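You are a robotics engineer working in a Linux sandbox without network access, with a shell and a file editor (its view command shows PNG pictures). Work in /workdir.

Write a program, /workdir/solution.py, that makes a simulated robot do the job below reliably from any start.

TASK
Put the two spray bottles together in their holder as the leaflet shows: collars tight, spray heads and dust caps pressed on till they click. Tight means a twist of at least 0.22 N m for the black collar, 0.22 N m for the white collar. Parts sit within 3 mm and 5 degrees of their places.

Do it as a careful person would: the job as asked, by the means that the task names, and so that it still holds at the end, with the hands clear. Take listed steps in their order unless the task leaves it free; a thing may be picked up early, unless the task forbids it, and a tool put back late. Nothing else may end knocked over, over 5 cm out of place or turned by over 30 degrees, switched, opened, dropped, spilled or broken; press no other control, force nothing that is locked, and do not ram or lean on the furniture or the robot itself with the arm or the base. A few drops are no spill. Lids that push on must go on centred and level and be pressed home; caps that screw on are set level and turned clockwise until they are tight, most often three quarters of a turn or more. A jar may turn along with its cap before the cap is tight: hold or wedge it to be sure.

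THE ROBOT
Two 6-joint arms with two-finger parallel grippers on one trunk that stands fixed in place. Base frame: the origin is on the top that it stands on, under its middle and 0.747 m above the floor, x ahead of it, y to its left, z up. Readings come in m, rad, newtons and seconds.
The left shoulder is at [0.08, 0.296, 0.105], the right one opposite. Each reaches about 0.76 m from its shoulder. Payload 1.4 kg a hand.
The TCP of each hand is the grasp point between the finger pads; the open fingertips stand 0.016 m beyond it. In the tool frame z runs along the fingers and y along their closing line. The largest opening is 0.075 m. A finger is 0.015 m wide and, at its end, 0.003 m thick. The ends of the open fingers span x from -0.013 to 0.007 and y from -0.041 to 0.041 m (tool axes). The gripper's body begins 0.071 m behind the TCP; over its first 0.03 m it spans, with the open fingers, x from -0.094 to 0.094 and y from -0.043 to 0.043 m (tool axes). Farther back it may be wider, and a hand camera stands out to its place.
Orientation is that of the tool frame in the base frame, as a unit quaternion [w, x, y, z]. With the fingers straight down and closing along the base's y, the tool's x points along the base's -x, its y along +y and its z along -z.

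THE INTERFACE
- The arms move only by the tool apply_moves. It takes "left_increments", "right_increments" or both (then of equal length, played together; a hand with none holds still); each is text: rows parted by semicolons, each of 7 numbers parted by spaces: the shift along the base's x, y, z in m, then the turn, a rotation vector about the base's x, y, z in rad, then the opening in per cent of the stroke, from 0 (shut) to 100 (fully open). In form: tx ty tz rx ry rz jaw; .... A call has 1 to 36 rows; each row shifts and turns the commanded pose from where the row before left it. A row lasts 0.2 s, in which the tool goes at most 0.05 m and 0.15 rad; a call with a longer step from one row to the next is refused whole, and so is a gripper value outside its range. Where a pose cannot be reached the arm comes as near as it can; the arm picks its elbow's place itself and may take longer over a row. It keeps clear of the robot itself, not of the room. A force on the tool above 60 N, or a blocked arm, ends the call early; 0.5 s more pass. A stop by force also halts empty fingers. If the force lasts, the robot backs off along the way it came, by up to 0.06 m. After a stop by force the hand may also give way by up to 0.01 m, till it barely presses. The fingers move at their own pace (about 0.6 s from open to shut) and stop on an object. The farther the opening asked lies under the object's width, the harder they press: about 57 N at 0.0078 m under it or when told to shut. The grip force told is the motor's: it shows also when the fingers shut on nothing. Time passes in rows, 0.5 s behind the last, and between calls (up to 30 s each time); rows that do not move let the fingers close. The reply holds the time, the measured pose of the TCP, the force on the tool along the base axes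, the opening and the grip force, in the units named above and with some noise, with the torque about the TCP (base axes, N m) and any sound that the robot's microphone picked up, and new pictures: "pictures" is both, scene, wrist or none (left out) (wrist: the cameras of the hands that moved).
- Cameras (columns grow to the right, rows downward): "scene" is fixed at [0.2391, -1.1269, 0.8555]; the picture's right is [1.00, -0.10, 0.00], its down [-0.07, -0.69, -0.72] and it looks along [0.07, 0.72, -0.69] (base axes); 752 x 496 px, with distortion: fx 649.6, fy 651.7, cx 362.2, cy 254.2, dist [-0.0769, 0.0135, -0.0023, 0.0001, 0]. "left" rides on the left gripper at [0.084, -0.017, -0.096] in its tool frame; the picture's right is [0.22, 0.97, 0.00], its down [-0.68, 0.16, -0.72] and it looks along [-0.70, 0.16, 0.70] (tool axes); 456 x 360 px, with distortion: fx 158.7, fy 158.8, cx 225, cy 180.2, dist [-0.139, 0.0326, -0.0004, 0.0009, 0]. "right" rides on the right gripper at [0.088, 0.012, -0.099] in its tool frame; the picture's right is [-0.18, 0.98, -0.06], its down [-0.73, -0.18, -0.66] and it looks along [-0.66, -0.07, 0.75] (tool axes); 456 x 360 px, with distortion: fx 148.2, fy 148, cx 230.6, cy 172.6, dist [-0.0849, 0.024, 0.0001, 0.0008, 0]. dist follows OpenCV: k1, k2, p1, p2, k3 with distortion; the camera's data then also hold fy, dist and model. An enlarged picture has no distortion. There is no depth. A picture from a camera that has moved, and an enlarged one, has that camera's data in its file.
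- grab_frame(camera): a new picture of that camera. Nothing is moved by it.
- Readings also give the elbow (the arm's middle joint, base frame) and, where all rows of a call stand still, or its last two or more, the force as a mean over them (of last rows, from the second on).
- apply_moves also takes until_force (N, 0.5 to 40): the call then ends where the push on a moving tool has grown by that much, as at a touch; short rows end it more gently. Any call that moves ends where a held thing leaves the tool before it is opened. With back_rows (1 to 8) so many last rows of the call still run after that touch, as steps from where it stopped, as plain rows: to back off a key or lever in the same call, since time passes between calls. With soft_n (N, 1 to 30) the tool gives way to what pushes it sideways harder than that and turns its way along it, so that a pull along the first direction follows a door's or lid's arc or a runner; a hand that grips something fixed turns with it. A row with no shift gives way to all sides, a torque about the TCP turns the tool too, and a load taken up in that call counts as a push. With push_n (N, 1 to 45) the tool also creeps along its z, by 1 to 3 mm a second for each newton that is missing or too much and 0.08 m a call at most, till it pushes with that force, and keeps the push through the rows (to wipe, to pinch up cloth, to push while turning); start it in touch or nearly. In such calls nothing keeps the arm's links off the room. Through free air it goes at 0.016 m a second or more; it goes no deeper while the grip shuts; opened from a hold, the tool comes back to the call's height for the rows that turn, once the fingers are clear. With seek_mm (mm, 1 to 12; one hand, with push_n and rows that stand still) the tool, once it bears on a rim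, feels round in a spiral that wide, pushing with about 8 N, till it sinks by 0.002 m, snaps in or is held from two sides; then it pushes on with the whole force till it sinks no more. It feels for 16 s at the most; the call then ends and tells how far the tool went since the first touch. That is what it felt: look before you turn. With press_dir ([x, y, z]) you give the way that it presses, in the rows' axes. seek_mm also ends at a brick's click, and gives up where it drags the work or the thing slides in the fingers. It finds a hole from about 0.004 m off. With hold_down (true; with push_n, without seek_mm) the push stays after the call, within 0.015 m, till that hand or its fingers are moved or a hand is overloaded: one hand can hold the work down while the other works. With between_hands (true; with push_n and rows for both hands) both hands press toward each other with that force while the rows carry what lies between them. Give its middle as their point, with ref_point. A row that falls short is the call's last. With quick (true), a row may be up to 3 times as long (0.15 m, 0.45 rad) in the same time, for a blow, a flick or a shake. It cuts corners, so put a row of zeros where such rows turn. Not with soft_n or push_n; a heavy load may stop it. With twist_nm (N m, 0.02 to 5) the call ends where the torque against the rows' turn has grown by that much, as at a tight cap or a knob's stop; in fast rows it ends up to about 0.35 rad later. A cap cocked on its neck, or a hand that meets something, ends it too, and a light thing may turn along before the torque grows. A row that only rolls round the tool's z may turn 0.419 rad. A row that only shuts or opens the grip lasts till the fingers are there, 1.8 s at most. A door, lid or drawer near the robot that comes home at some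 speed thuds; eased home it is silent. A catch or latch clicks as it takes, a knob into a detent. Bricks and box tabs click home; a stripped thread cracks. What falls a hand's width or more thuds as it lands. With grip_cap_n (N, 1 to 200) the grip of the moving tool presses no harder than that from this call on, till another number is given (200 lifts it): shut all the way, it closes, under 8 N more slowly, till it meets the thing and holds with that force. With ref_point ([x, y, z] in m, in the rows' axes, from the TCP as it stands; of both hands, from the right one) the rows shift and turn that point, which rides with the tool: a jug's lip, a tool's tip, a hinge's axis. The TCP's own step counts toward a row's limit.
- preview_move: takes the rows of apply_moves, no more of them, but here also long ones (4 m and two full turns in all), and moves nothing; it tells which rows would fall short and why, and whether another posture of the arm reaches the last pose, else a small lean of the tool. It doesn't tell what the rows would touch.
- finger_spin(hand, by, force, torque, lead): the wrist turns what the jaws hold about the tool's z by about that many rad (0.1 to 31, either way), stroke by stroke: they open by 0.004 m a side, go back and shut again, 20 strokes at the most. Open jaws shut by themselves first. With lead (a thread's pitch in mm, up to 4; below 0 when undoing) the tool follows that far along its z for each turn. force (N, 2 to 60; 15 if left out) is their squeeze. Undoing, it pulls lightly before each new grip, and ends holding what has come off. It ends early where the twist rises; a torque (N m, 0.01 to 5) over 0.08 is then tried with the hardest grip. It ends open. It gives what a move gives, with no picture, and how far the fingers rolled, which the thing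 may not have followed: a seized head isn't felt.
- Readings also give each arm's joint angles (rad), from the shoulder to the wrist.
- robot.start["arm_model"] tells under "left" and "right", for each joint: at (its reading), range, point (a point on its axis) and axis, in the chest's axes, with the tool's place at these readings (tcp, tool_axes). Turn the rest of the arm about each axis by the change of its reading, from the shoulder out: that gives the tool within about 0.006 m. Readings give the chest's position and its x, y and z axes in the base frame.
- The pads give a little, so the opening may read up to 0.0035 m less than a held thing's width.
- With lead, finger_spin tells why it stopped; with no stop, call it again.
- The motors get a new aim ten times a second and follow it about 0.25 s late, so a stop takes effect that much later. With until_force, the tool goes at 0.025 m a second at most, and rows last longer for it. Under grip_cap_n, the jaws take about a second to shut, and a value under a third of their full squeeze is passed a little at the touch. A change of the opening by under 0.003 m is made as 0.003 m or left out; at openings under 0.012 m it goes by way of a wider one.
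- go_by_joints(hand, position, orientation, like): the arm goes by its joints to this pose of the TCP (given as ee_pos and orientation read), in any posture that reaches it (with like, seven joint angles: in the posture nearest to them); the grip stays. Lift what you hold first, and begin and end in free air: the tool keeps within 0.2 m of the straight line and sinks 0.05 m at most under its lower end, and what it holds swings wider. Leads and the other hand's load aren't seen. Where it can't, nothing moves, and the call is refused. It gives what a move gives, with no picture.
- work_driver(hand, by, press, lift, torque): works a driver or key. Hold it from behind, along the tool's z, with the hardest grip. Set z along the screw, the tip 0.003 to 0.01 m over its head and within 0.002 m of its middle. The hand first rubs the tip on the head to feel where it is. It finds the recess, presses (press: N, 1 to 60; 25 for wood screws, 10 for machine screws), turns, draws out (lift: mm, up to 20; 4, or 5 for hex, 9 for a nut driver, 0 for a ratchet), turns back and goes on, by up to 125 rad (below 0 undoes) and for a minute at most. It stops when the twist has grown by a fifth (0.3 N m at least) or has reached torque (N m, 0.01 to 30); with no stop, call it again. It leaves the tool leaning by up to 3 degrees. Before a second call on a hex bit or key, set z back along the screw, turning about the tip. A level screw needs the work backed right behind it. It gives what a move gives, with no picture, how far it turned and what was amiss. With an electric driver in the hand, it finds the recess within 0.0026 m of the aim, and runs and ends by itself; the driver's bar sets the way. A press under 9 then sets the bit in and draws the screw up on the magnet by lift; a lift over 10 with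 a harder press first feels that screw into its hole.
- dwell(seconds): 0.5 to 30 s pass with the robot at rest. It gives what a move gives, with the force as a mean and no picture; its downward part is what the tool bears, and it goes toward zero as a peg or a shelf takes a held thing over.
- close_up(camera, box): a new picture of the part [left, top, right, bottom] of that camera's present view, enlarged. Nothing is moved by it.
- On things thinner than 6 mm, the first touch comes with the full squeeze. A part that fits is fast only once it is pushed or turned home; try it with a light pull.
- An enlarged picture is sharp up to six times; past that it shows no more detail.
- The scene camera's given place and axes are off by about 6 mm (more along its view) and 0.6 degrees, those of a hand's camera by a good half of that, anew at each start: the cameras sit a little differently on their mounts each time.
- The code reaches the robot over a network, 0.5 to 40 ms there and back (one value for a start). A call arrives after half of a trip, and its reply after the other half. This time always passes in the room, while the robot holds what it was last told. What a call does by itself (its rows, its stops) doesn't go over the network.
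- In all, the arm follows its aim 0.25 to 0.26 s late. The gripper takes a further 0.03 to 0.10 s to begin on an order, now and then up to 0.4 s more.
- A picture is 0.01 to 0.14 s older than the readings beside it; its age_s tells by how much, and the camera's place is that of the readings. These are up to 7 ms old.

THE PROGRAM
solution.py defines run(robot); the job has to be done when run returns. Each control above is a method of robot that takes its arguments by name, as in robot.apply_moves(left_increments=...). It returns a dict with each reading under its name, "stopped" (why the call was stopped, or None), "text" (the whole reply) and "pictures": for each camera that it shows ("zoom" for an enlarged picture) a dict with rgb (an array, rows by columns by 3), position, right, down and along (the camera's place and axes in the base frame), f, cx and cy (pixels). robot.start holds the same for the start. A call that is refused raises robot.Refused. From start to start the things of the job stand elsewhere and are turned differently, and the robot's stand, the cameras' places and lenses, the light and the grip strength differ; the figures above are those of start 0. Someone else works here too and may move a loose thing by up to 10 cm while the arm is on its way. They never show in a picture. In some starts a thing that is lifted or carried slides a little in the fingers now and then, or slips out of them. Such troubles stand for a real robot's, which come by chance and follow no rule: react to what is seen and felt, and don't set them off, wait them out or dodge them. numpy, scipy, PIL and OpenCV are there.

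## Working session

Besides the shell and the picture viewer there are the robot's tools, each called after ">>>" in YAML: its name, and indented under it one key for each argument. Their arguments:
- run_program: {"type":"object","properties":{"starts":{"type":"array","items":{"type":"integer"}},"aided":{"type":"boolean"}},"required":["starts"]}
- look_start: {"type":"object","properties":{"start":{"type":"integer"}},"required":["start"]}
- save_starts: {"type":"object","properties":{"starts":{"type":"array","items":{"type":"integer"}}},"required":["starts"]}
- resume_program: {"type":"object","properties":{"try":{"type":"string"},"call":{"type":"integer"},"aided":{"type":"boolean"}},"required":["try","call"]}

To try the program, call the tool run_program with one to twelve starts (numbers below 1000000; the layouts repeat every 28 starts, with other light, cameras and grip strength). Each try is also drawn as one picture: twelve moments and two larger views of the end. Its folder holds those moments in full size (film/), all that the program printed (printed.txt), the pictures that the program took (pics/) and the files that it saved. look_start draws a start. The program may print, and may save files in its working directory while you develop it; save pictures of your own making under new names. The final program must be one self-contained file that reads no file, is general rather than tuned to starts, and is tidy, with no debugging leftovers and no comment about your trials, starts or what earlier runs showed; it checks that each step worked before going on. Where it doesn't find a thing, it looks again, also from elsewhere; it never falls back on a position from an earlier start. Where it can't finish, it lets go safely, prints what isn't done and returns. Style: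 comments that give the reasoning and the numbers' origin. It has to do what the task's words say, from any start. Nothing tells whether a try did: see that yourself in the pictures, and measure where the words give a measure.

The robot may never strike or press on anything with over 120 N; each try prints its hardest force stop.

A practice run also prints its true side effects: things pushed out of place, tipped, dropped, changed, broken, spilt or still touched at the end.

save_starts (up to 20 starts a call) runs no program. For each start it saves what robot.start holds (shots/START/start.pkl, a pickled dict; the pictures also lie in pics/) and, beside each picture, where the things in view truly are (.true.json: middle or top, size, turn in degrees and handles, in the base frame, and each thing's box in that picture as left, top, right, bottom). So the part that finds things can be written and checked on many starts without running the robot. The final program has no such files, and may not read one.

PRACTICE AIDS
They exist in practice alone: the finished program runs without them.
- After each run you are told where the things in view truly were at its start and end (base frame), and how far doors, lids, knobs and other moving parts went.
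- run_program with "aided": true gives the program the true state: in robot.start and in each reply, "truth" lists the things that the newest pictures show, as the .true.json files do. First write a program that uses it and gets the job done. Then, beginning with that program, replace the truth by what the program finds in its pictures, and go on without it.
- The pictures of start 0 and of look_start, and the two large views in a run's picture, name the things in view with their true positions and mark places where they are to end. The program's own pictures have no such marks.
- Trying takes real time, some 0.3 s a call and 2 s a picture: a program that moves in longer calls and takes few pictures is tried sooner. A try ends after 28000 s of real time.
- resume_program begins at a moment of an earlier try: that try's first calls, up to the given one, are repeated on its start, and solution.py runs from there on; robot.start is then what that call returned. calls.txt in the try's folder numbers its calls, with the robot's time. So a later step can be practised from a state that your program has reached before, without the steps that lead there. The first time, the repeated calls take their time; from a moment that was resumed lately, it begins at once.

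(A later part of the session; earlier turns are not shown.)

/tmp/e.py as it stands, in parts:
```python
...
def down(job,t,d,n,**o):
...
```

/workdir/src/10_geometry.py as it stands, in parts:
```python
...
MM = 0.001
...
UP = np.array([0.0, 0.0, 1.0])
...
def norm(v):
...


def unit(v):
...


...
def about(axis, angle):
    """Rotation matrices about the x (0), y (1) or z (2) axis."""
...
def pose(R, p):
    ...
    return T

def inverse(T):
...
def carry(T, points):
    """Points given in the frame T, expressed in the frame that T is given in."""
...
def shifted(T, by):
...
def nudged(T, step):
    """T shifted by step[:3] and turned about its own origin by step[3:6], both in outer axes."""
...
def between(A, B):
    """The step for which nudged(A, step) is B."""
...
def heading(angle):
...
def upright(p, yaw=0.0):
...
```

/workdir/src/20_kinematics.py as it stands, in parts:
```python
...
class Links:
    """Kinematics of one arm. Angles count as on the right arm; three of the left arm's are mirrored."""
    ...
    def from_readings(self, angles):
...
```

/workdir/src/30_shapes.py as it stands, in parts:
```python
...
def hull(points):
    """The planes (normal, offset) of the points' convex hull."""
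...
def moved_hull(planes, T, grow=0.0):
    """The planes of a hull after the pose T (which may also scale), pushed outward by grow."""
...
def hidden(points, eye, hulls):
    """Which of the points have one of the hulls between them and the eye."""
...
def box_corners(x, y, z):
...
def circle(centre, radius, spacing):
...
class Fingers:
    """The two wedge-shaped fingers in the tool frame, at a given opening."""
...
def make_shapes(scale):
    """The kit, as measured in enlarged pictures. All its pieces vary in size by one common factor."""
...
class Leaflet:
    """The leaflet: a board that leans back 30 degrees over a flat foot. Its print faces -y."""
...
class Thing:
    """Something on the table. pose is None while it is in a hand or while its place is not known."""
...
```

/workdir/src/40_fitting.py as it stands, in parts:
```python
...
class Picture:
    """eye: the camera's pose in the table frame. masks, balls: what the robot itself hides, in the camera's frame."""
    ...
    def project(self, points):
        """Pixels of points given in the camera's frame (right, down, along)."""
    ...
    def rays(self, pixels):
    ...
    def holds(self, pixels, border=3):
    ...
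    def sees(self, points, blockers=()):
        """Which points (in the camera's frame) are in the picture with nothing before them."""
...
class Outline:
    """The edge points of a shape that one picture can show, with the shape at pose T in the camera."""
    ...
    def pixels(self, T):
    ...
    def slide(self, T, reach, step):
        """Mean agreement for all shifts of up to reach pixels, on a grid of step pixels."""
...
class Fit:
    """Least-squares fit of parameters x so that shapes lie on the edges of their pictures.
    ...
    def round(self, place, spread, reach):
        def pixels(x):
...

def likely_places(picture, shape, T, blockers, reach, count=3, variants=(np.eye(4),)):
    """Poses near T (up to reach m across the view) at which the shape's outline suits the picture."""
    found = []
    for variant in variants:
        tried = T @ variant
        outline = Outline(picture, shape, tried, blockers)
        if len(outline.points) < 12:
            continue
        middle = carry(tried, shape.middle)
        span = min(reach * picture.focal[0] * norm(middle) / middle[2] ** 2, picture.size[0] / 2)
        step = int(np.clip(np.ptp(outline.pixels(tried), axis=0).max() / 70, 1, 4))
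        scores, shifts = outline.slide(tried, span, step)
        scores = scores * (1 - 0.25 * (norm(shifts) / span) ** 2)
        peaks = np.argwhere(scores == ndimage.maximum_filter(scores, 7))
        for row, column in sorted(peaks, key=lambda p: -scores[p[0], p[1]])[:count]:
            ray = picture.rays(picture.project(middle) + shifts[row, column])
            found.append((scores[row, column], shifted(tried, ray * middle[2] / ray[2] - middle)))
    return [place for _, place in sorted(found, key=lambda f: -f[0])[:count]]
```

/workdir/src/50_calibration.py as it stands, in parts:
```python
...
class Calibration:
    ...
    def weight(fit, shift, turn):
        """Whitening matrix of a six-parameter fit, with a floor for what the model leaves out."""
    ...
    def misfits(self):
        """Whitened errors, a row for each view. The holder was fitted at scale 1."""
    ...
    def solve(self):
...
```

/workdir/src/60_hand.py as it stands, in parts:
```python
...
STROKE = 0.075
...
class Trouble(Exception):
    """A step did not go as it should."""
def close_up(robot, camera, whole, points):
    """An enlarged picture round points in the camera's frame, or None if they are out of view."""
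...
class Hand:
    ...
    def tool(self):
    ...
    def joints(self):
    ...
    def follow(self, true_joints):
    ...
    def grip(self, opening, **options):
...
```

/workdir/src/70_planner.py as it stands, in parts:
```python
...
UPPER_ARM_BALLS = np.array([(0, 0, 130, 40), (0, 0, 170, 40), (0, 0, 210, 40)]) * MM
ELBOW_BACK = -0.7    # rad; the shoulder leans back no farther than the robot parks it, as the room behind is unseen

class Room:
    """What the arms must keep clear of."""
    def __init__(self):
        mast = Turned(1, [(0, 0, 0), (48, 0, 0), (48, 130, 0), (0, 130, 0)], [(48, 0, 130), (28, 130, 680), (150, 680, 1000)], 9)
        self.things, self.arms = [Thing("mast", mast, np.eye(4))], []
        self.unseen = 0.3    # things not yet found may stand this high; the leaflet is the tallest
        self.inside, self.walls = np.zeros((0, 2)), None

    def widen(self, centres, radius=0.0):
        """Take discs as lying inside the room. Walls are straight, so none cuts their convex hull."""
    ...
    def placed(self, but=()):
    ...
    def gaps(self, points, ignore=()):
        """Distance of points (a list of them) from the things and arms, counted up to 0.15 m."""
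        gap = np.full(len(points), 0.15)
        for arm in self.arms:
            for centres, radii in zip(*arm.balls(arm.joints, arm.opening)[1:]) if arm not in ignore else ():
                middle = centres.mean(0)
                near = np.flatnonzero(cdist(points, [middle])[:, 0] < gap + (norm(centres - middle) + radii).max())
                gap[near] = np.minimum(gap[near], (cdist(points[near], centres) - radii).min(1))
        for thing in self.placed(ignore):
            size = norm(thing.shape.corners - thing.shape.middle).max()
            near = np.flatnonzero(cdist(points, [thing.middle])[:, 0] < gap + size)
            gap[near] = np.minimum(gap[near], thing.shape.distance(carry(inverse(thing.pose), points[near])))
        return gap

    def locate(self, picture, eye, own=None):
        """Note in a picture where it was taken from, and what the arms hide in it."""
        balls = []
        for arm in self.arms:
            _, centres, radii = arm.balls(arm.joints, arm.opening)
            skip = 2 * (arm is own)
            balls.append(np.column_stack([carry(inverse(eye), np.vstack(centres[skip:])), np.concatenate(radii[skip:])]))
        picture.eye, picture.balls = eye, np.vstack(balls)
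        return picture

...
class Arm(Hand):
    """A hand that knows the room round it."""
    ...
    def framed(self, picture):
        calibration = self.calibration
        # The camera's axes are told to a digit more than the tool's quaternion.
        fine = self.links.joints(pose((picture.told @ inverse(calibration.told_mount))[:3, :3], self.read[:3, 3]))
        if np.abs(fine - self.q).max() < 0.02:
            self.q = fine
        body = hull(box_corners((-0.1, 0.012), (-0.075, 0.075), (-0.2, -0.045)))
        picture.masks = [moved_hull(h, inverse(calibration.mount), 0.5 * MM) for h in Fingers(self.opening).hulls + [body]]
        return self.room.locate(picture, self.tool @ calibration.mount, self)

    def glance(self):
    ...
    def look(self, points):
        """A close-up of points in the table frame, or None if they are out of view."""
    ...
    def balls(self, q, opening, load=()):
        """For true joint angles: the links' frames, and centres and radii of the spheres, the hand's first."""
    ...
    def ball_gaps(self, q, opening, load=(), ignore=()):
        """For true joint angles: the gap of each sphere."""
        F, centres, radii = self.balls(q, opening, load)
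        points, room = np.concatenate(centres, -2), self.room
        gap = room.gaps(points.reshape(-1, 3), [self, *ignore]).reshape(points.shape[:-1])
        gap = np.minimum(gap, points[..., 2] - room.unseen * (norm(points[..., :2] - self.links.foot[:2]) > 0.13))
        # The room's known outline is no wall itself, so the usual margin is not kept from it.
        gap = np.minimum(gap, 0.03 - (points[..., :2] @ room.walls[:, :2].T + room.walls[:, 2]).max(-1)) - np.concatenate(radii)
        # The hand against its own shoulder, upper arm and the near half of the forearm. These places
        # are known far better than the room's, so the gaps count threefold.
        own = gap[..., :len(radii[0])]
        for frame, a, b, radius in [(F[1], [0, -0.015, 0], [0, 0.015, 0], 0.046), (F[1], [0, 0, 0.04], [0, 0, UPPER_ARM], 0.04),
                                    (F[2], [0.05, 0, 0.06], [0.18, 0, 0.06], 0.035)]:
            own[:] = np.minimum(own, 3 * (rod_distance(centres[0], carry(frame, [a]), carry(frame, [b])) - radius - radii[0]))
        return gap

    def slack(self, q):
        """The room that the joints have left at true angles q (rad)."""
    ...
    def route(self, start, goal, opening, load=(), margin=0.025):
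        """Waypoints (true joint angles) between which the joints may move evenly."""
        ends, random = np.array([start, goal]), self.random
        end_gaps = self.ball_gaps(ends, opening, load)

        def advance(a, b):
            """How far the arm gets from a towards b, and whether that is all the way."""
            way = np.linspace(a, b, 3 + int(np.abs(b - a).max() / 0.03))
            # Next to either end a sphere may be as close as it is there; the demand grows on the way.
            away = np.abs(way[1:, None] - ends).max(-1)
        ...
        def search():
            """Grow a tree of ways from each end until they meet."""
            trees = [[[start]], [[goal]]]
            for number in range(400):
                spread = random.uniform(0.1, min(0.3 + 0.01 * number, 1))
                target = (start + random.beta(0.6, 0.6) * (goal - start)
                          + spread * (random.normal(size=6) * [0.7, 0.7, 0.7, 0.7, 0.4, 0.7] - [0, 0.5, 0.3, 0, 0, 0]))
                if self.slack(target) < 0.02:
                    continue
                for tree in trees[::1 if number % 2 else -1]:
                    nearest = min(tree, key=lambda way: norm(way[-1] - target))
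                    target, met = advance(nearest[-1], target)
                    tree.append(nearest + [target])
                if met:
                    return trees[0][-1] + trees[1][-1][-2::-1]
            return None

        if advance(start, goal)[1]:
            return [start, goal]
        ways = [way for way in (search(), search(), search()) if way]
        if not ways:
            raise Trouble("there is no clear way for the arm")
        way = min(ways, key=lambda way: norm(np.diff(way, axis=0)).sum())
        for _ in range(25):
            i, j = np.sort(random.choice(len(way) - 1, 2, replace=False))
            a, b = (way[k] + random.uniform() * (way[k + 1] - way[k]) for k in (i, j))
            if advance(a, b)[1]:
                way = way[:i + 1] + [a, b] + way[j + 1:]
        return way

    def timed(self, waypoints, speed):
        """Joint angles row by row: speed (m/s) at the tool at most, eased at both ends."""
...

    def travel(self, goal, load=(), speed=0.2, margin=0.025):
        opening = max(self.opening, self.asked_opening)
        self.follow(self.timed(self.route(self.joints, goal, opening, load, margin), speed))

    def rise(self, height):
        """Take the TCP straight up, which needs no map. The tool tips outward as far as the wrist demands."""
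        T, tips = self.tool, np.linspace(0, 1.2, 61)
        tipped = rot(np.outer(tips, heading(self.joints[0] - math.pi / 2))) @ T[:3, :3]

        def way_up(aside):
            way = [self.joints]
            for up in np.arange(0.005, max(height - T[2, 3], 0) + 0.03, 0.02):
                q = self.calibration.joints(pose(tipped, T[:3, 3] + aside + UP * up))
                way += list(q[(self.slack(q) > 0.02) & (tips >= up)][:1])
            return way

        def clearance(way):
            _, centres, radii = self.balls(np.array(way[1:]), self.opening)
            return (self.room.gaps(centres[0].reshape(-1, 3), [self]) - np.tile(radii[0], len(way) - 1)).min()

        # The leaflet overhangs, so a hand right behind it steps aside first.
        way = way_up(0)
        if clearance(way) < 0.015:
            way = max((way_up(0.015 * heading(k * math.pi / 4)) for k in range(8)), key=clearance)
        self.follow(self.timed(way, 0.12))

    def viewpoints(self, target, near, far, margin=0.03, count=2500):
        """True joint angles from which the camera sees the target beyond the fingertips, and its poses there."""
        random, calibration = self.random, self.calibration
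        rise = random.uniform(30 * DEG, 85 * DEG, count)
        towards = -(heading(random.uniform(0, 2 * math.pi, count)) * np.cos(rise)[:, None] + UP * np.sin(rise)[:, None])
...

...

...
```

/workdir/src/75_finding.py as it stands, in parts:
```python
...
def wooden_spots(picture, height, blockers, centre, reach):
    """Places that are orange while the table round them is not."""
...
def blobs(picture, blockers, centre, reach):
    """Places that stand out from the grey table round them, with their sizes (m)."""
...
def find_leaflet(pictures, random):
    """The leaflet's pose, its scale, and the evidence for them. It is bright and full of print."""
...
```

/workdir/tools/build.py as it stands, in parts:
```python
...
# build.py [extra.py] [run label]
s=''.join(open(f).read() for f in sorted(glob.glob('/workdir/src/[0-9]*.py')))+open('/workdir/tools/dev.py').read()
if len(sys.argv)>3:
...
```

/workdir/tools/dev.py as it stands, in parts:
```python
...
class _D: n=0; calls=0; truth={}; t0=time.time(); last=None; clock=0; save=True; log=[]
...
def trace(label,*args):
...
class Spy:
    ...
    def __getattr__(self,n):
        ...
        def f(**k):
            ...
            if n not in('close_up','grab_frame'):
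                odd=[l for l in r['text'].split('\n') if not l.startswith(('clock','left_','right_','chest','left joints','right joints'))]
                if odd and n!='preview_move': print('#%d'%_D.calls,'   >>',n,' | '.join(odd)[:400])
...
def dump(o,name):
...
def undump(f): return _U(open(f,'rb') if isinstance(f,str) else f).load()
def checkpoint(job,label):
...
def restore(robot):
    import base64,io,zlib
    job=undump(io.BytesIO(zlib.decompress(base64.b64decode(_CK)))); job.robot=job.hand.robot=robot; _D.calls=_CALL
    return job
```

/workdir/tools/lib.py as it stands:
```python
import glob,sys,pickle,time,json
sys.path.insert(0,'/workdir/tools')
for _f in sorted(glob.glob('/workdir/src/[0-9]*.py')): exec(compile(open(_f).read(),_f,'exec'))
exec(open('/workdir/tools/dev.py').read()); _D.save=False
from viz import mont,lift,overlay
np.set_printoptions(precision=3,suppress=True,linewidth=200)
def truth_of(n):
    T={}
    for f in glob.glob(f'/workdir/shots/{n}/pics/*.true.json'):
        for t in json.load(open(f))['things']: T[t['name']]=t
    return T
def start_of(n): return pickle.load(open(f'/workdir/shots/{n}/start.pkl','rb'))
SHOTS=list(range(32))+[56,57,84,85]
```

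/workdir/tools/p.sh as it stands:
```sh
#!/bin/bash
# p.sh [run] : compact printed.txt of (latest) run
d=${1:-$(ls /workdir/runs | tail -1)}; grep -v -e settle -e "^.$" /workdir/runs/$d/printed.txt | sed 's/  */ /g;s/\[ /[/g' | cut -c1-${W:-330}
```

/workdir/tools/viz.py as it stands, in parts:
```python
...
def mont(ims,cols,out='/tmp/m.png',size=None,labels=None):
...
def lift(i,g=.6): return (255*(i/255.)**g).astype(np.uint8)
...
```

```bash
cd /workdir && python - <<'E'
p='/workdir/src/40_fitting.py';s=open(p).read()
a=s.index('def likely_places')
s=s[:a]+'''def likely_places(picture, shape, guesses, blockers, reach, count=3):
    """Pairs of a guess's number and a pose near it (reach m across the view) at which the outline suits the picture."""
    found = []
    for number, T in enumerate(guesses):
        outline = Outline(picture, shape, T, blockers)
        if len(outline.points) < 12:
            continue
        middle = carry(T, shape.middle)
        span = min(reach * picture.focal[0] * norm(middle) / middle[2] ** 2, picture.size[0] / 2)
        step = int(np.clip(np.ptp(outline.pixels(T), axis=0).max() / 70, 1, 4))
        scores, shifts = outline.slide(T, span, step)
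        scores = scores * (1 - 0.25 * (norm(shifts) / span) ** 2)
        tops = np.argwhere(scores == ndimage.maximum_filter(scores, 7))
        for row, column in tops[np.argsort(-scores[tuple(tops.T)])[:count]]:
            ray = picture.rays(picture.project(middle) + shifts[row, column])
            found.append((scores[row, column], number, shifted(T, ray * middle[2] / ray[2] - middle)))
    return [f[1:] for f in sorted(found, key=lambda f: -f[0])[:count]]


def best_fit(fits):
    return max(fits, key=lambda fit: fit.score, default=None)


def fit_resting(picture, shape, guesses, blockers, reach, height=0.002, count=3):
    """Fit a shape that rests like one of the guesses (table frame), give or take reach sideways and height upward."""
    to_camera, fits = inverse(picture.eye), []
    for number, T in likely_places(picture, shape, to_camera @ np.array(guesses), blockers, reach, count):
        guess = guesses[number]
        middle = carry(guess, shape.middle)
        seen = carry(picture.eye @ T, shape.middle)
        ray = unit(seen - picture.eye[:3, 3])
        shift = seen - middle - (ray * (seen - middle)[2] / ray[2] if ray[2] < -0.3 else 0)

        def moved(x):
            return upright(middle + x[:3], x[3]) @ shifted(guess, -middle)

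        widest = np.clip(np.ptp(picture.project(carry(T, shape.corners)), axis=0).max() / 14, 4, 14)
        fit = Fit([(picture, shape, blockers)], lambda x: [to_camera @ moved(x)], [0.03, 0.03, height, 0.3], [*shift, 0],
                  np.geomspace(widest, 2.5, 4))
        fit.pose = moved(fit.x)
        fits.append(fit)
    return best_fit(fits)


'''
open(p,'w').write(s)
E
cat > src/80_survey.py <<'E'
# ---------------------------------------------------------------------------------------------
# The survey: the holder, the leaflet, the arms' calibration and the loose parts.
# ---------------------------------------------------------------------------------------------

def around(centre, reach):
    return centre + box_corners(*[(-reach, reach)] * 3)


def surround(shape, place, border):
    """Points round a shape at that place, for framing a close-up."""
    return carry(place, shape.corners + border * unit(shape.corners - shape.middle))


class Survey:
    def __init__(self, robot):
        self.robot, self.room, self.random = robot, Room(), np.random.default_rng(0)
        self.worker, self.helper = (Arm(robot, side, self.room) for side in ("left", "right"))
        self.scene = Picture(robot.start["pictures"]["scene"])
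        self.room.widen(self.scene.eye[:3, 3])
        self.shapes = self.usual_shapes = make_shapes(1.0)
        self.holder, self.leaflet = self.add("holder"), self.add("leaflet")

    def add(self, name):
        self.room.things.append(Thing(name, self.shapes.get(name.split()[-1])))
        return self.room.things[-1]

    def scene_look(self, points):
        picture = close_up(self.robot, "scene", self.scene, carry(inverse(self.scene.eye), points))
        return picture and self.room.locate(picture, picture.told)

    def place_leaflet(self, pictures, least):
        place, scale, evidence = find_leaflet(pictures, self.random)
        trace("leaflet", evidence, place[:2, 3], scale)
        self.leaflet.shape, self.leaflet.pose = Leaflet(scale), place if evidence > least else None

    def view(self, arm, target, near, far):
        """Bring the arm's camera to see the target; False if it cannot get there."""
        q, _ = arm.viewpoints(target, near, far, 0.015)
        return arm.try_travel(sorted(q, key=lambda q: norm(q - arm.joints) + self.random.uniform()))

    def fit_holder(self, picture, guess, turns, reach):
        """The holder, at its usual size, in all six degrees of freedom; None if the picture does not show it."""
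        if picture is None:
            return None
        shape, expected = self.usual_shapes["holder"], inverse(picture.eye) @ guess
        blockers = self.room.blockers(picture, [self.holder])
        guesses = [pose(expected[:3, :3] @ about(2, turn), expected[:3, 3] * far) for turn in turns for far in (0.94, 1, 1.06)]
        fit = best_fit(Fit([(picture, shape, blockers)], lambda x: [nudged(T, x)], [0.03] * 3 + [0.1] * 3, reaches=(14, 10, 7, 4, 2.5))
                       for _, T in likely_places(picture, shape, guesses, blockers, reach, 4))
        trace("holder", fit)
        return fit if fit and fit.score > 0.5 and fit.share > 0.4 else None

    def spot_holder(self, picture, look):
        for spot in wooden_spots(picture, 0.02, [], [0.2, 0], 0.7):
            region = spot + box_corners((-0.1, 0.1), (-0.1, 0.1), (0,))
            fit = self.fit_holder(look(region), upright(spot * [1, 1, 0]), np.arange(18) * math.pi / 18, 0.04)
            if fit:
                T = picture.eye @ fit.poses[0]
                return upright(T[:3, 3] * [1, 1, 0], math.atan2(T[1, 0], T[0, 0]))
        return None

    def find_holder(self):
        """With the scene camera if it can see the holder, else from above with the hand cameras."""
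        room = self.room
        self.place_leaflet([room.locate(self.scene, self.scene.told)], 1.2)
        for arm in room.arms:
            arm.rise(room.unseen + 0.04)
        self.scene = room.locate(Picture(self.robot.grab_frame(camera="scene")["pictures"]["scene"]), self.scene.told)
        self.place_leaflet([self.scene], 1.2)
        self.holder.pose = self.spot_holder(self.scene, self.scene_look)
        targets = [carry(self.leaflet.pose, [0, -0.22, 0])] * 2 if self.leaflet.pose is not None else []
        targets += [arm.links.foot + [ahead, aside, 0] for ahead, aside in ((0.25, 0), (0.2, 0.15), (0.2, -0.15)) for arm in room.arms]
        for target in targets:
            arm = min(room.arms, key=lambda arm: norm(arm.links.foot - target))
            if self.holder.pose is None and self.view(arm, target, 0.4, 0.65):
                self.holder.pose = self.spot_holder(arm.glance(), arm.look)
        if self.holder.pose is None:
            raise Trouble("the holder is nowhere to be seen")
        self.worker, self.helper = sorted(room.arms, key=lambda arm: norm(arm.links.foot - self.holder.middle))
        room.widen(self.holder.middle, 0.3)    # the kit and the leaflet lie round the holder

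    def sight_holder(self, arm, views, near, far):
        """Measure the arm against the holder from postures as unlike each other as may be."""
        calibration, tried = arm.calibration, [view[0] for view in arm.calibration.hand_views]
        for _ in range(2 * views + 2):
            count = len(calibration.hand_views)
            if count >= views:
                return
            q, eyes = arm.viewpoints(self.holder.middle, near, far, 0.02 if self.room.unseen else 0.03)
            blockers = [moved_hull(h, thing.pose) for thing in self.room.placed([self.holder]) for h in thing.shape.hulls]
            q = q[~hidden(eyes[:, :3, 3], self.holder.middle, blockers)]
            novelty = norm((q[:, None] - tried) * [1.5, 1.5, 1.5, 1, 1, 0.5]).min(1) if tried else 0
            if not arm.try_travel(q[np.argsort(0.3 * norm(q - arm.joints) - novelty)]):
                continue
            tried.append(arm.q)
            reach = 0.07 if count == 0 else 0.04 if count < 3 else 0.02
            picture = arm.look(surround(self.holder.shape, self.holder.pose, 0.7 * reach))
            fit = self.fit_holder(picture, self.holder.pose, (-1.5 * reach, 0, 1.5 * reach), reach)
            if fit:
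                calibration.hand_views.append((arm.q, arm.lag, fit.poses[0], Calibration.weight(fit, 0.2 * MM, 0.001)))
                calibration.solve()
                self.holder_pictures.append((picture, fit.poses[0]))
                if arm is self.worker:
                    self.holder.pose = calibration.holder
        if len(calibration.hand_views) < 0.6 * views:
            raise Trouble(f"the {arm.side} camera does not get to see the holder")

    def sight_fingers(self, arm):
        """Measure where the camera sits against the fingers, at three openings."""
        views = []
        for opening in (0.02, 0.045, STROKE):
            arm.grip(opening)
            span = opening / 2 + 0.012
            picture = arm.look(carry(arm.tool, box_corners((-0.012, 0.015), (-span, span), (-0.02, 0.02))))
            picture.masks = []
            views.append((picture, Fingers(arm.opening), []))
        fit = best_fit(Fit(views, lambda x: [nudged(T, x)] * 3, [0.006] * 3 + [0.01] * 3, reaches=(14, 10, 6, 4, 2.5))
                       for _, T in likely_places(*views[0][:2], [inverse(arm.calibration.mount)], [], 0.012, 2))
        trace("fingers", fit, between(inverse(arm.calibration.mount), fit.poses[0]) * 1e3)
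        if fit.score > 0.5:
            arm.calibration.finger_views.append((fit.poses[0], Calibration.weight(fit, 0.1 * MM, 0.004)))
            arm.calibration.solve()

    def calibrate_worker(self):
        """First from above the leaflet's height; once the leaflet is measured, also from lower down."""
        arm, room, pictures = self.worker, self.room, [self.scene]
        arm.calibration, self.holder_pictures = Calibration(arm.links, arm.calibration.told_mount, self.holder.pose), []
        self.sight_holder(arm, 3, 0.35, 0.6)
        sides = [carry(self.holder.pose, [x, y, 0.1]) for x, y in ((0, 0.3), (0, -0.3), (0.3, 0), (-0.3, 0))]
        for side in sides * 2:
            if self.view(arm, side if self.leaflet.pose is None else self.leaflet.middle - UP * 0.06, 0.4, 0.65):
                pictures.append(arm.glance())
                self.place_leaflet(pictures, 2.2)
                if self.leaflet.pose is not None and len(pictures) > 2:
                    break
        if self.leaflet.pose is None:
            raise Trouble("the leaflet is nowhere to be seen")
        room.widen(carry(self.leaflet.pose, self.leaflet.shape.corners))
        room.unseen = 0.12    # the pumps in their rack
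        for views in (4, 7, 10):
            self.sight_fingers(arm)
            self.sight_holder(arm, views, 0.18, 0.38)
        self.shapes = make_shapes(arm.calibration.scale)
        self.holder.shape = self.shapes["holder"]


E
python - <<'E'
p='/workdir/src/70_planner.py';s=open(p).read()
s=s.replace('''            raise Trouble("there is no clear way for the arm")
        way = min''','''            return None
        way = min''')
s=s.replace('''between which the joints may move evenly."""''','''between which the joints may move evenly, or None."""''')
a=s.index('    def travel(');b=s.index('    def rise(')
s=s[:a]+'''    def try_travel(self, goals, load=(), speed=0.2):
        """Go to the first of a few goals (true joint angles) to which there is a clear way; False if none."""
        for goal in goals[:3]:
            way = self.route(self.joints, goal, max(self.opening, self.asked_opening), load)
            if way:
                self.follow(self.timed(way, speed))
                return True
        return False

    def travel(self, goal, load=(), speed=0.2):
        if not (self.slack(goal) > 0 and self.try_travel([goal], load, speed)):
            raise Trouble(f"there is no clear way for the {self.side} arm")

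'''+s[b:]
open(p,'w').write(s)
p='/workdir/tools/dev.py';s=open(p).read()
s=s.replace("'left joints','right joints'","'left joints','right joints','head pan'")
s=s.replace("job.robot=job.hand.robot=robot","job.robot=job.worker.robot=job.helper.robot=robot")
s+='''def guarded(f):
    def run(robot):
        import traceback
        try: f(Spy(robot))
        except Exception: print('CRASH',traceback.format_exc())
        print('real %.0f cpu %.0f'%(time.time()-_D.t0,time.process_time()));print(' '*2600)
    return run
'''
open(p,'w').write(s)
E
cat > exp/s2.py <<'E'
@guarded
def run(robot):
    S=Survey(robot);S.find_holder();S.calibrate_worker();a=S.worker;room=S.room
    trace('cal',{k:(v*1e3).round(1).tolist() for k,v in a.calibration.value.items()},norm(a.calibration.misfits()),S.holder.pose[:2,3])
    checkpoint(S,'cal')
    g=np.arange(-.6,.61,.025);cells=np.array([[x,y,.01] for x in g for y in g])+S.holder.pose[:3,3]
    cells=cells[(norm(cells-a.links.foot)<.72)&(carry(inverse(S.leaflet.pose),cells)[:,1]<.2)&(room.gaps(cells,room.arms)>.005)]
    w=np.exp(-(norm(cells-S.holder.middle)/.4)**2);data=[]
    for i in range(5):
        q,eyes=a.viewpoints(cells[S.random.choice(len(w),2500,p=w/w.sum())],.28,.45,.02);q,eyes=q[:60],eyes[:60];p=a.framed(a.whole);sc=[]
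        for e in eyes:
            p.eye=e;p.balls=p.balls[:0];L=carry(inverse(e),cells);sc.append(p.sees(L,room.blockers(p))&(norm(L)<min(.55,1.8*e[2,3])))
        a.try_travel(q[np.argsort(-np.array(sc)@w)]);p=a.glance();bl=room.blockers(p,(),.004);L=carry(inverse(p.eye),cells)
        w[p.sees(L,bl)&(norm(L)<min(.55,1.8*p.eye[2,3]))]*=.2
        B=blobs(p,bl,S.holder.middle,.65);W=wooden_spots(p,.05,bl,S.holder.middle,.5);trace('scan',len(B),w.sum())
        data.append((p,[(s,z,a.look(around(s,.02+.35*z))) for s,z in B[:24]],[(s,a.look(around(s,.065))) for s in W[:2]]))
    dump((S,data,_D.truth),'d.pkl')
E
python tools/build.py exp/s2.py
```

```text
(no output)
```

>>> run_program:
  starts: [126,136]
  aided: true

```text
start 126: the program ran to its end; ended at 7 s after 4 calls; force stops 0; side effects: none; picture: runs/020_start126/film.png
truly, at the start (base frame, m): amber glass bottle middle [0.252, -0.258, 0.044], turned 10.0 degrees; black spray pump middle [0.68, -0.301, 0.059], turned 151.0 degrees; blue glass bottle middle [0.353, -0.318, 0.044], turned -103.0 degrees; white spray pump middle [0.624, -0.282, 0.059], turned -8.0 degrees; black collar middle [0.565, -0.174, 0.008], turned -147.0 degrees; black spray head middle [0.677, -0.14, 0.005], turned -71.0 degrees; grey dust cap middle [0.457, -0.159, 0.01], turned -60.0 degrees; white collar middle [0.219, -0.138, 0.008], turned 153.0 degrees; white spray head middle [0.618, -0.365, 0.005], turned 92.0 degrees; clear dust cap middle [0.444, -0.367, 0.01], turned 38.0 degrees; leaflet middle [0.411, 0.119, 0.134], turned -10.0 degrees; pump rack middle [0.652, -0.292, 0.043], turned -19.0 degrees
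truly, at the end (base frame, m): amber glass bottle middle [0.252, -0.258, 0.044], turned 10.0 degrees; black spray pump middle [0.68, -0.301, 0.059], turned 151.0 degrees; blue glass bottle middle [0.353, -0.318, 0.044], turned -103.0 degrees; white spray pump middle [0.624, -0.282, 0.059], turned -8.0 degrees; black collar middle [0.565, -0.174, 0.008], turned -147.0 degrees; black spray head middle [0.677, -0.14, 0.005], turned -71.0 degrees; grey dust cap middle [0.457, -0.159, 0.01], turned -60.0 degrees; white collar middle [0.219, -0.138, 0.008], turned 153.0 degrees; white spray head middle [0.618, -0.365, 0.005], turned 92.0 degrees; clear dust cap middle [0.444, -0.367, 0.01], turned 38.0 degrees; leaflet middle [0.411, 0.119, 0.134], turned -10.0 degrees; pump rack middle [0.652, -0.292, 0.043], turned -19.0 degrees

start 136: the program ran to its end; ended at 8 s after 7 calls; force stops 0; side effects: none; picture: runs/020_start136/film.png
truly, at the start (base frame, m): amber glass bottle middle [0.219, -0.195, 0.038], turned -91.0 degrees; black spray pump middle [0.267, -0.365, 0.053], turned -141.0 degrees; blue glass bottle middle [0.035, -0.152, 0.038], turned -60.0 degrees; white spray pump middle [0.251, -0.308, 0.053], turned -16.0 degrees; black collar middle [0.067, -0.603, 0.002], turned 75.0 degrees; black spray head middle [0.239, -0.025, -0.001], turned 18.0 degrees; grey dust cap middle [0.147, -0.554, 0.004], turned -83.0 degrees; white collar middle [-0.055, -0.516, 0.002], turned 118.0 degrees; white spray head middle [0.05, -0.068, -0.001], turned 2.0 degrees; clear dust cap middle [0.171, -0.372, 0.004], turned -134.0 degrees; pump rack middle [0.259, -0.337, 0.037], turned -74.0 degrees; leaflet middle [0.47, -0.203, 0.116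], turned -104.0 degrees
truly, at the end (base frame, m): amber glass bottle middle [0.219, -0.195, 0.038], turned -91.0 degrees; black spray pump middle [0.267, -0.365, 0.053], turned -141.0 degrees; blue glass bottle middle [0.035, -0.152, 0.038], turned -60.0 degrees; white spray pump middle [0.251, -0.308, 0.053], turned -16.0 degrees; black spray head middle [0.239, -0.025, -0.001], turned 18.0 degrees; white collar middle [-0.055, -0.516, 0.002], turned 118.0 degrees; white spray head middle [0.05, -0.068, -0.001], turned 2.0 degrees; clear dust cap middle [0.171, -0.372, 0.004], turned -134.0 degrees; pump rack middle [0.259, -0.337, 0.037], turned -74.0 degrees; leaflet middle [0.47, -0.203, 0.116], turned -104.0 degrees
```

```bash
cd /workdir; for n in 126 136; do tools/p.sh 020_start$n; done
```

```text
#0 leaflet 1.721 [0.38 0.02] 1.012
#3 leaflet 1.607 [0.38 0.03] 1.019
#4 holder [f1 s0.83 sh1.00 su1.0]
CRASH Traceback (most recent call last):
 File "solution.py", line 1388, in run
 try: f(Spy(robot))
 ~^^^^^^^^^^^^
 File "solution.py", line 1395, in run
 S=Survey(robot);S.find_holder();S.calibrate_worker();a=S.worker;room=S.room
 ~~~~~~~~~~~~~~~~~~^^
 File "solution.py", line 1309, in calibrate_worker
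 self.sight_holder(arm, 3, 0.35, 0.6)
 ~~~~~~~~~~~~~~~~~^^^^^^^^^^^^^^^^^^^
 File "solution.py", line 1287, in sight_holder
 raise Trouble(f"the {arm.side} camera does not get to see the holder")
<run_path>.Trouble: the right camera does not get to see the holder

real 6 cpu 2
 
#0 leaflet 1.308 [0.39 -0.2 ] 1.057
#3 leaflet 1.555 [0.4 -0.18] 0.932
#4 holder None
#5 holder None
#6 holder [f1 s0.16 sh0.47 su0.6]
#7 holder [f2 s0.26 sh0.56 su3.3]
CRASH Traceback (most recent call last):
 File "solution.py", line 1388, in run
 try: f(Spy(robot))
 ~^^^^^^^^^^^^
 File "solution.py", line 1395, in run
 S=Survey(robot);S.find_holder();S.calibrate_worker();a=S.worker;room=S.room
 ~~~~~~~~~~~~~^^
 File "solution.py", line 1259, in find_holder
 raise Trouble("the holder is nowhere to be seen")
<run_path>.Trouble: the holder is nowhere to be seen

real 8 cpu 2
 
```

```bash
cd /workdir && cat > /tmp/a.py <<'E'
exec(open('/workdir/tools/lib.py').read())
class R: pass
for n,tg in((14,[.42,-.24,0]),(24,[.13,-.22,0]),(0,[.33,-.35,0])):
    r=R();r.start=start_of(n);S=Survey(r);a=S.helper;S.room.widen(tg,.3)
    for u in(0,.12,.3):
        S.room.unseen=u;t=time.time();q,e=a.viewpoints(np.array(tg),.35,.6,-1);g=a.ball_gaps(q,.075);print(u,len(q),(g.min(1)>.02).sum(),np.bincount(g.argmin(1)).argsort()[-3:],time.time()-t)
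E
python /tmp/a.py
```

```text
0 50 8 [58 50 53] 0.015309810638427734
0.12 62 10 [50 58 53] 0.015431880950927734
0.3 59 0 [53 18 17] 0.017800092697143555
0 0 0 [] 0.010163545608520508
0.12 0 0 [] 0.009784936904907227
0.3 0 0 [] 0.009824037551879883
0 11 1 [42 52 53] 0.012369394302368164
0.12 21 1 [51 52 53] 0.013179779052734375
0.3 25 0 [ 0  1 53] 0.012408018112182617
```

```bash
cd /workdir && python - <<'E'
p='/workdir/src/70_planner.py';s=open(p).read()
a=s.index('    def viewpoints(')
s=s[:a]+'''    def viewpoints(self, target, near, far, margin=0.02):
        """True joint angles from which the camera sees the target beyond the fingertips, and its poses there."""
        bearing = math.atan2(*(target - self.links.foot)[1::-1])
        q = self.random.uniform([bearing - 1.4, ELBOW_BACK, 0.5, 0, 0.6, -2], [bearing + 1.4, 1, 2.3, 1.5, 2.55, 2], (25000, 6))
        eyes = self.calibration.stand @ self.links.tool(q) @ self.calibration.mount
        local = carry(inverse(eyes), target)
        away, (right, down, along) = norm(local), local.T
        good = (away > near) & (away < far) & (eyes[:, 2, 3] - target[2] > 0.5 * away)
        good = np.flatnonzero(good & (np.abs(right) < 0.65 * along) & (np.abs(down + 0.45 * along) < 0.25 * along))[:600]
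        good = good[(self.slack(q[good]) > 0.05) & (self.ball_gaps(q[good], self.opening).min(-1) > margin)]
        return q[good], eyes[good]


'''
open(p,'w').write(s)
p='/workdir/src/80_survey.py';s=open(p).read()
s=s.replace('''        room.unseen = 0.12''','''        ring = self.holder.middle + 0.45 * heading(np.arange(24) * math.pi / 12)
        room.widen(ring[carry(inverse(self.leaflet.pose), ring)[:, 1] < 0])    # the work place, before the leaflet
        room.unseen = 0.12''')
open(p,'w').write(s)
E
python /tmp/a.py; cat > /tmp/b.py <<'E'
exec(open('/workdir/tools/lib.py').read())
class R: pass
ims=[]
for n in (10,57,1,16):
    r=R();r.start=start_of(n);S=Survey(r);p=S.room.locate(S.scene,S.scene.told);im=lift(p.rgb,.8).copy()
    for b in p.balls: cv2.circle(im,tuple(p.project(b[:3]).astype(int)),int(b[3]/b[2]*p.focal[0]),(255,0,0))
    for t in S.room.placed():
        for c in p.project(carry(inverse(p.eye)@t.pose,t.shape.corners)): cv2.circle(im,tuple(c.clip(-1e4,1e4).astype(int)),2,(0,255,0),-1)
    ims.append(im)
mont(ims,2,size=640)
print([ (n,start_of(n)['pictures']['scene']['position']) for n in SHOTS if any('head' in k for k in start_of(n))])
E
python /tmp/b.py
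```

```text
0 187 17 [47 50 53] 0.051912546157836914
0.12 199 20 [58 50 53] 0.047856807708740234
0.3 195 2 [ 0 53 17] 0.04729437828063965
0 0 0 [] 0.032433509826660156
0.12 0 0 [] 0.029745817184448242
0.3 0 0 [] 0.028755664825439453
0 56 5 [50 47 53] 0.033538103103637695
0.12 62 5 [58 33 53] 0.03464698791503906
0.3 53 0 [18 17 53] 0.03330421447753906
[(2, array([-0.091, -0.02 ,  0.626])), (12, array([-0.102, -0.051,  0.632]))]
```

View /tmp/m.png

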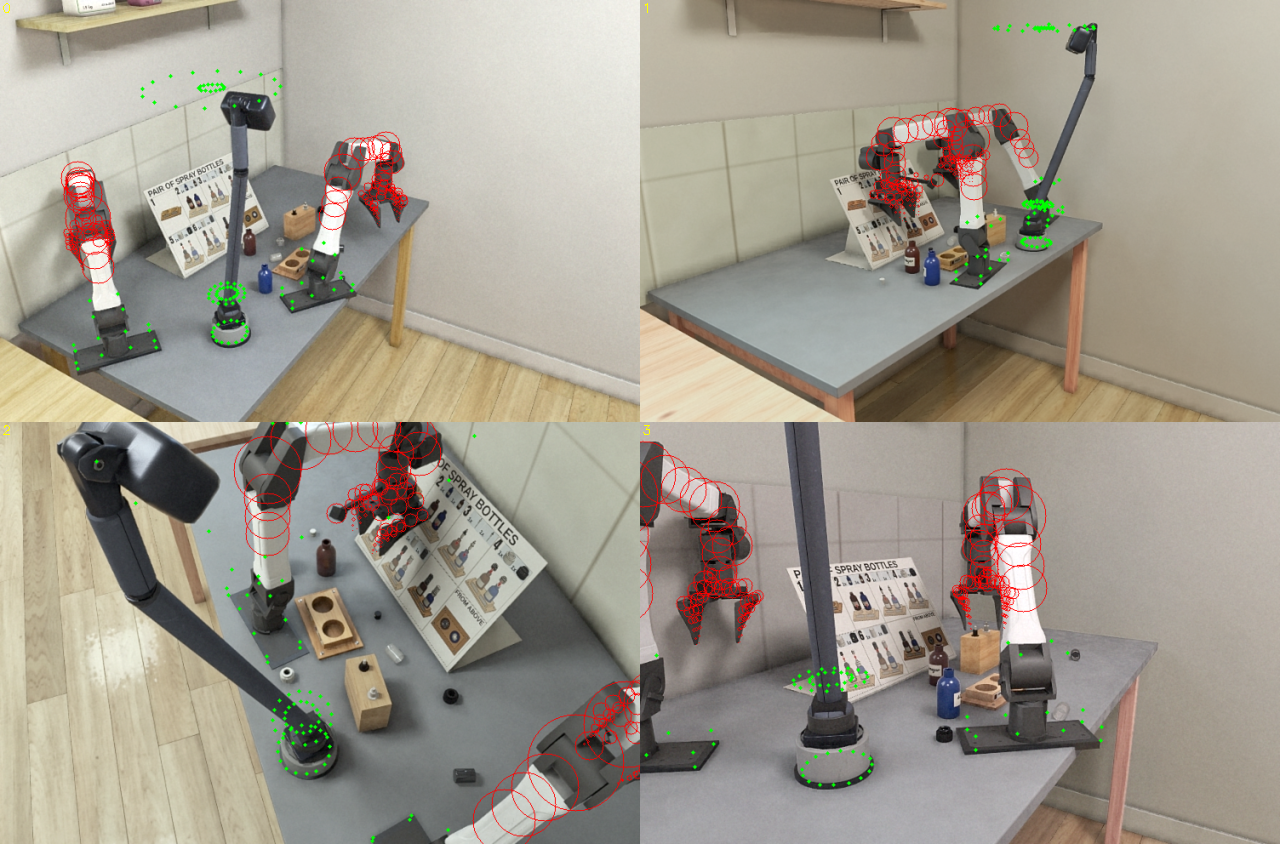

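```bash
cd /workdir && python - <<'E'
p='/workdir/src/70_planner.py';s=open(p).read()
s=s.replace('''        away, (right, down, along) = norm(local), local.T
        good = (away > near) & (away < far) & (eyes[:, 2, 3] - target[2] > 0.5 * away)
        good = np.flatnonzero(good & (np.abs(right) < 0.65 * along) & (np.abs(down + 0.45 * along) < 0.25 * along))[:600]
''','''        away, gripper = norm(local), moved_hull(GRIPPER_SHADE, inverse(self.calibration.mount))
        good = (away > near) & (away < far) & (eyes[:, 2, 3] - target[2] > 0.5 * away) & (local[:, 2] > 0.57 * away)
        good = np.flatnonzero(good & self.whole.holds(self.whole.project(local), 45) & ~hidden(local, np.zeros(3), [gripper]))[:600]
''')
s=s.replace('''ELBOW_BACK = ''','''MAST_BALLS = np.array([(-140 * s, 0, 110 + 410 * s, 26) for s in np.linspace(0, 1, 16)]
                      + [(-140, 0, 560, 28), (-115, 0, 640, 75)]) * MM
GRIPPER_BODY = hull(box_corners((-0.1, 0.012), (-0.075, 0.075), (-0.2, -0.045)))
GRIPPER_SHADE = hull(box_corners((-0.1, 0.018), (-0.065, 0.065), (-0.2, 0.02)))    # with the open fingers and a border
CEILING = 0.68       # a shelf hangs over the table a little above the mast's head
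ELBOW_BACK = ''',1)
s=s.replace('''[(48, 0, 130), (28, 130, 680), (150, 680, 1000)], 9)''','''[(50, 0, 45), (40, 45, 100)], 9)''').replace('(48, 0, 0), (48, 130, 0), (0, 130, 0)','(50, 0, 0), (50, 100, 0), (0, 100, 0)')
s=s.replace('''        for arm in self.arms:
            for centres, radii in zip(*arm.balls(arm.joints, arm.opening)[1:]) if arm not in ignore else ():
                middle = centres.mean(0)
                near = np.flatnonzero(cdist(points, [middle])[:, 0] < gap + (norm(centres - middle) + radii).max())
                gap[near] = np.minimum(gap[near], (cdist(points[near], centres) - radii).min(1))
''','''        groups = [group for arm in self.arms if arm not in ignore for group in zip(*arm.balls(arm.joints, arm.opening)[1:])]
        for centres, radii in groups + [(MAST_BALLS[:, :3], MAST_BALLS[:, 3])]:
            middle = centres.mean(0)
            near = np.flatnonzero(cdist(points, [middle])[:, 0] < gap + (norm(centres - middle) + radii).max())
            gap[near] = np.minimum(gap[near], (cdist(points[near], centres) - radii).min(1))
''')
s=s.replace('''        balls = []
        for arm in self.arms:
            _, centres, radii = arm.balls(arm.joints, arm.opening)
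            skip = 2 * (arm is own)
            balls.append(np.column_stack([carry(inverse(eye), np.vstack(centres[skip:])), np.concatenate(radii[skip:])]))
        picture.eye, picture.balls = eye, np.vstack(balls)
''','''        balls = MAST_BALLS
        for arm in self.arms:
            _, centres, radii = arm.balls(arm.joints, arm.opening)
            skip = 2 * (arm is own)
            balls = np.vstack([balls, np.column_stack([np.vstack(centres[skip:]), np.concatenate(radii[skip:])])])
        balls = np.column_stack([carry(inverse(eye), balls[:, :3]), balls[:, 3]])
        picture.eye, picture.balls = eye, balls[norm(balls[:, :3]) > 1.3 * balls[:, 3]]    # the mast's head may be the eye
''')
s=s.replace('''        body = hull(box_corners((-0.1, 0.012), (-0.075, 0.075), (-0.2, -0.045)))
        picture.masks = [moved_hull(h, inverse(calibration.mount), 0.5 * MM) for h in Fingers(self.opening).hulls + [body]]''','''        picture.masks = [moved_hull(h, inverse(calibration.mount), 0.5 * MM) for h in Fingers(self.opening).hulls + [GRIPPER_BODY]]''')
s=s.replace('''        # The room's known''','''        gap = np.minimum(gap, CEILING - points[..., 2])
        # The room's known''')
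open(p,'w').write(s)
p='/workdir/exp/s2.py';s=open(p).read()
s=s.replace("q,eyes=a.viewpoints(cells[S.random.choice(len(w),2500,p=w/w.sum())],.28,.45,.02);q,eyes=q[:60],eyes[:60]","q,eyes=(np.concatenate(c) for c in zip(*[[v[:12] for v in a.viewpoints(c,.28,.45)] for c in S.random.choice(cells,6,p=w/w.sum())]))")
open(p,'w').write(s)
E
python /tmp/a.py; cat > tools/mock.py <<'E'
# kinematic mock robot (no physics, pictures = flat grey); for planning tests only
class Mock:
    Refused=ValueError
    def __init__(s,n):
        s.start=start_of(n);s.L={k:Links(s.start['arm_model'][k]) for k in('left','right')}
        s.T={k:L.tool(L.from_readings(s.start['arm_model'][k]['at'])) for k,L in s.L.items()};s.w={k:.075 for k in s.L};s.t=0;s.calls=0
        s.M={k:inverse(s.T[k])@Picture(s.start['pictures'][k]).told for k in s.L}
    def reply(s):
        r={'stopped':None,'text':''}
        for k,L in s.L.items():
            q=(L.joints(s.T[k])-L.zero)*L.sign;assert np.isfinite(q).all()
            r.update({k+'_ee_pos':s.T[k][:3,3],k+'_orientation':Rotation.from_matrix(s.T[k][:3,:3]).as_quat()[[3,0,1,2]],k+'_joint angles':np.insert(q,2,0),k+'_width':s.w[k],k+'_wrist_force':[0,0,0],k+'_torque':[0,0,0],k+'_gripper_force':0})
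        return r
    def apply_moves(s,**o):
        for k in s.L:
            for row in o.get(k+'_increments','').split(';') if k+'_increments' in o else ():
                v=np.array(row.split(),float);assert norm(v[:3])<=.05 and norm(v[3:6])<=.15;s.T[k]=nudged(s.T[k],v);s.w[k]=v[6]*.00075;s.t+=.2
        s.t+=.5;s.calls+=1;return s.reply()
    def grab_frame(s,camera):
        d=dict(s.start['pictures'][camera])
        if camera!='scene':
            C=s.T[camera]@s.M[camera];d.update(position=C[:3,3],right=C[:3,0],down=C[:3,1],along=C[:3,2])
        return {'pictures':{camera:d}}
    def close_up(s,camera,box): return {'pictures':{'zoom':s.grab_frame(camera)['pictures'][camera]}}
E
python tools/build.py exp/s2.py
```

```text
0 567 138 [50 58 53] 0.11814093589782715
0.12 554 141 [50 58 53] 0.10427522659301758
0.3 541 26 [ 0 17 53] 0.09753203392028809
0 238 143 [47 50 58] 0.060138702392578125
0.12 277 164 [47 18 58] 0.06129312515258789
0.3 272 34 [17 33 18] 0.06252193450927734
0 560 171 [47 58 53] 0.08165931701660156
0.12 555 134 [47 58 53] 0.08047914505004883
0.3 524 27 [18 17 53] 0.07721138000488281
```

>>> run_program:
  starts: [136]
  aided: true

```text
start 136: the program ran to its end; ended at 71 s after 50 calls; force stops 0; side effects: none; picture: runs/021_start136/film.png
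truly, at the start (base frame, m): amber glass bottle middle [0.219, -0.195, 0.038], turned -91.0 degrees; black spray pump middle [0.267, -0.365, 0.053], turned -141.0 degrees; blue glass bottle middle [0.035, -0.152, 0.038], turned -60.0 degrees; white spray pump middle [0.251, -0.308, 0.053], turned -16.0 degrees; black collar middle [0.067, -0.603, 0.002], turned 75.0 degrees; black spray head middle [0.239, -0.025, -0.001], turned 18.0 degrees; grey dust cap middle [0.147, -0.554, 0.004], turned -83.0 degrees; white collar middle [-0.055, -0.516, 0.002], turned 118.0 degrees; white spray head middle [0.05, -0.068, -0.001], turned 2.0 degrees; clear dust cap middle [0.171, -0.372, 0.004], turned -134.0 degrees; pump rack middle [0.259, -0.337, 0.037], turned -74.0 degrees; leaflet middle [0.47, -0.203, 0.116], turned -104.0 degrees
truly, at the end (base frame, m): amber glass bottle middle [0.219, -0.195, 0.038], turned -91.0 degrees; black spray pump middle [0.267, -0.365, 0.053], turned -141.0 degrees; blue glass bottle middle [0.035, -0.152, 0.038], turned -60.0 degrees; white spray pump middle [0.251, -0.308, 0.053], turned -16.0 degrees; black collar middle [0.067, -0.603, 0.002], turned 75.0 degrees; black spray head middle [0.239, -0.025, -0.001], turned 18.0 degrees; grey dust cap middle [0.147, -0.554, 0.004], turned -83.0 degrees; white collar middle [-0.055, -0.516, 0.002], turned 118.0 degrees; white spray head middle [0.05, -0.068, -0.001], turned 2.0 degrees; clear dust cap middle [0.171, -0.372, 0.004], turned -134.0 degrees; pump rack middle [0.259, -0.337, 0.037], turned -74.0 degrees; leaflet middle [0.47, -0.203, 0.116], turned -104.0 degrees
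```

```bash
cd /workdir; tools/p.sh
```

```text
#0 leaflet 1.308 [0.39 -0.2 ] 1.057
#3 leaflet 1.506 [0.4 -0.18] 0.929
#4 holder [f1 s0.84 sh0.83 su3.1]
#6 holder [f2 s0.79 sh0.76 su1.0]
#8 holder [f3 s0.87 sh0.65 su0.6]
#10 holder [f4 s0.78 sh0.29 su0.8]
#12 holder [f5 s0.82 sh0.47 su0.5]
#14 leaflet 3.333 [0.39 -0.18] 0.942
#16 leaflet 4.589 [0.38 -0.17] 0.931
#22 fingers [f6 s0.57 sh0.71 su1.0] [0.47 0.5 -2.49 -8.72 -2.58 -0.88]
#24 holder [f7 s0.79 sh0.30 su0.7]
#26 holder [f8 s0.78 sh0.86 su0.6]
#32 fingers [f9 s0.55 sh0.73 su0.9] [0.04 0.19 0.01 -6.82 -5.5 -2.91]
#34 holder [f10 s0.78 sh0.50 su0.4]
#36 holder [f11 s0.76 sh0.75 su0.5]
#38 holder [f12 s0.84 sh0.90 su0.4]
#44 fingers [f13 s0.51 sh0.74 su0.6] [-0.03 0.01 0.11 -4.76 -0.61 -2.78]
#46 holder [f14 s0.77 sh0.53 su0.3]
#48 holder [f15 s0.85 sh0.86 su0.2]
#50 holder [f16 s0.78 sh0.87 su0.4]
#50 cal {'offset': [0.0, 4.0, 0.3, -0.2, -15.8, 16.2], 'flex': [-0.0, 0.8, 1.7, 4.7, 2.4, -0.0], 'play': [1.1, 2.3], 'stand': [0.5, 0.5, 6.7, -2.0, -21.1], 'mount': [-3.7, -3.2, 0.5, 0.7, 7.3, -1.5], 'holder': [-8.0, -8.4, 0.5], 'scale': [1022.4]} [1.51 1.61 1.28 2.08 2.05 1.58 1.42 1.01 1.31 1.19 1.03 1.41 1.03] [0.13 -0.21]
CHECKPOINT cal 50 real 47
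CRASH Traceback (most recent call last):
 File "solution.py", line 1390, in run
 try: f(Spy(robot))
 ~^^^^^^^^^^^^
 File "solution.py", line 1407, in run
 a.try_travel(q[np.argsort(-np.array(sc)@w)]);p=a.glance();bl=room.blockers(p,(),.004);L=carry(inverse(p.eye),cells)
 ^^^^^^^^^^^^^
TypeError: The numpy boolean negative, the `-` operator, is not supported, use the `~` operator or the logical_not function instead.

real 48 cpu 9
 
```

```bash
cd /workdir && sed -i 's/np.argsort(-np.array(sc)@w)/np.argsort(-(np.array(sc)@w))/' exp/s2.py && cat > /tmp/a.py <<'E'
exec(open('/workdir/tools/lib.py').read());exec(open('/workdir/tools/mock.py').read())
S=undump('/workdir/runs/021_start136/ck_cal.pkl');m=Mock(24)
for a in S.room.arms: a.robot=m;m.T[a.side]=a.aim;m.M[a.side]=a.calibration.told_mount
S.robot=m
src=open('/workdir/exp/s2.py').read().replace('S=Survey(robot);S.find_holder();S.calibrate_worker();','').replace('@guarded','').replace("checkpoint(S,'cal')",'').replace("'d.pkl'","'/tmp/d.pkl'")
exec(src);run(m)
E
python /tmp/a.py && python tools/build.py exp/s2.py
```

```text
#0 cal {'offset': [0.0, 4.0, 0.3, -0.2, -15.8, 16.2], 'flex': [-0.0, 0.8, 1.7, 4.7, 2.4, -0.0], 'play': [1.1, 2.3], 'stand': [0.5, 0.5, 6.7, -2.0, -21.1], 'mount': [-3.7, -3.2, 0.5, 0.7, 7.3, -1.5], 'holder': [-8.0, -8.4, 0.5], 'scale': [1022.4]} [1.51  1.614 1.281 2.076 2.049 1.579 1.424 1.01  1.308 1.189 1.031 1.406 1.03 ] [ 0.132 -0.209]
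#0 scan 14 473.020
#0 scan 16 369.637
#0 scan 21 270.543
#0 scan 16 211.881
#0 scan 20 157.433
```

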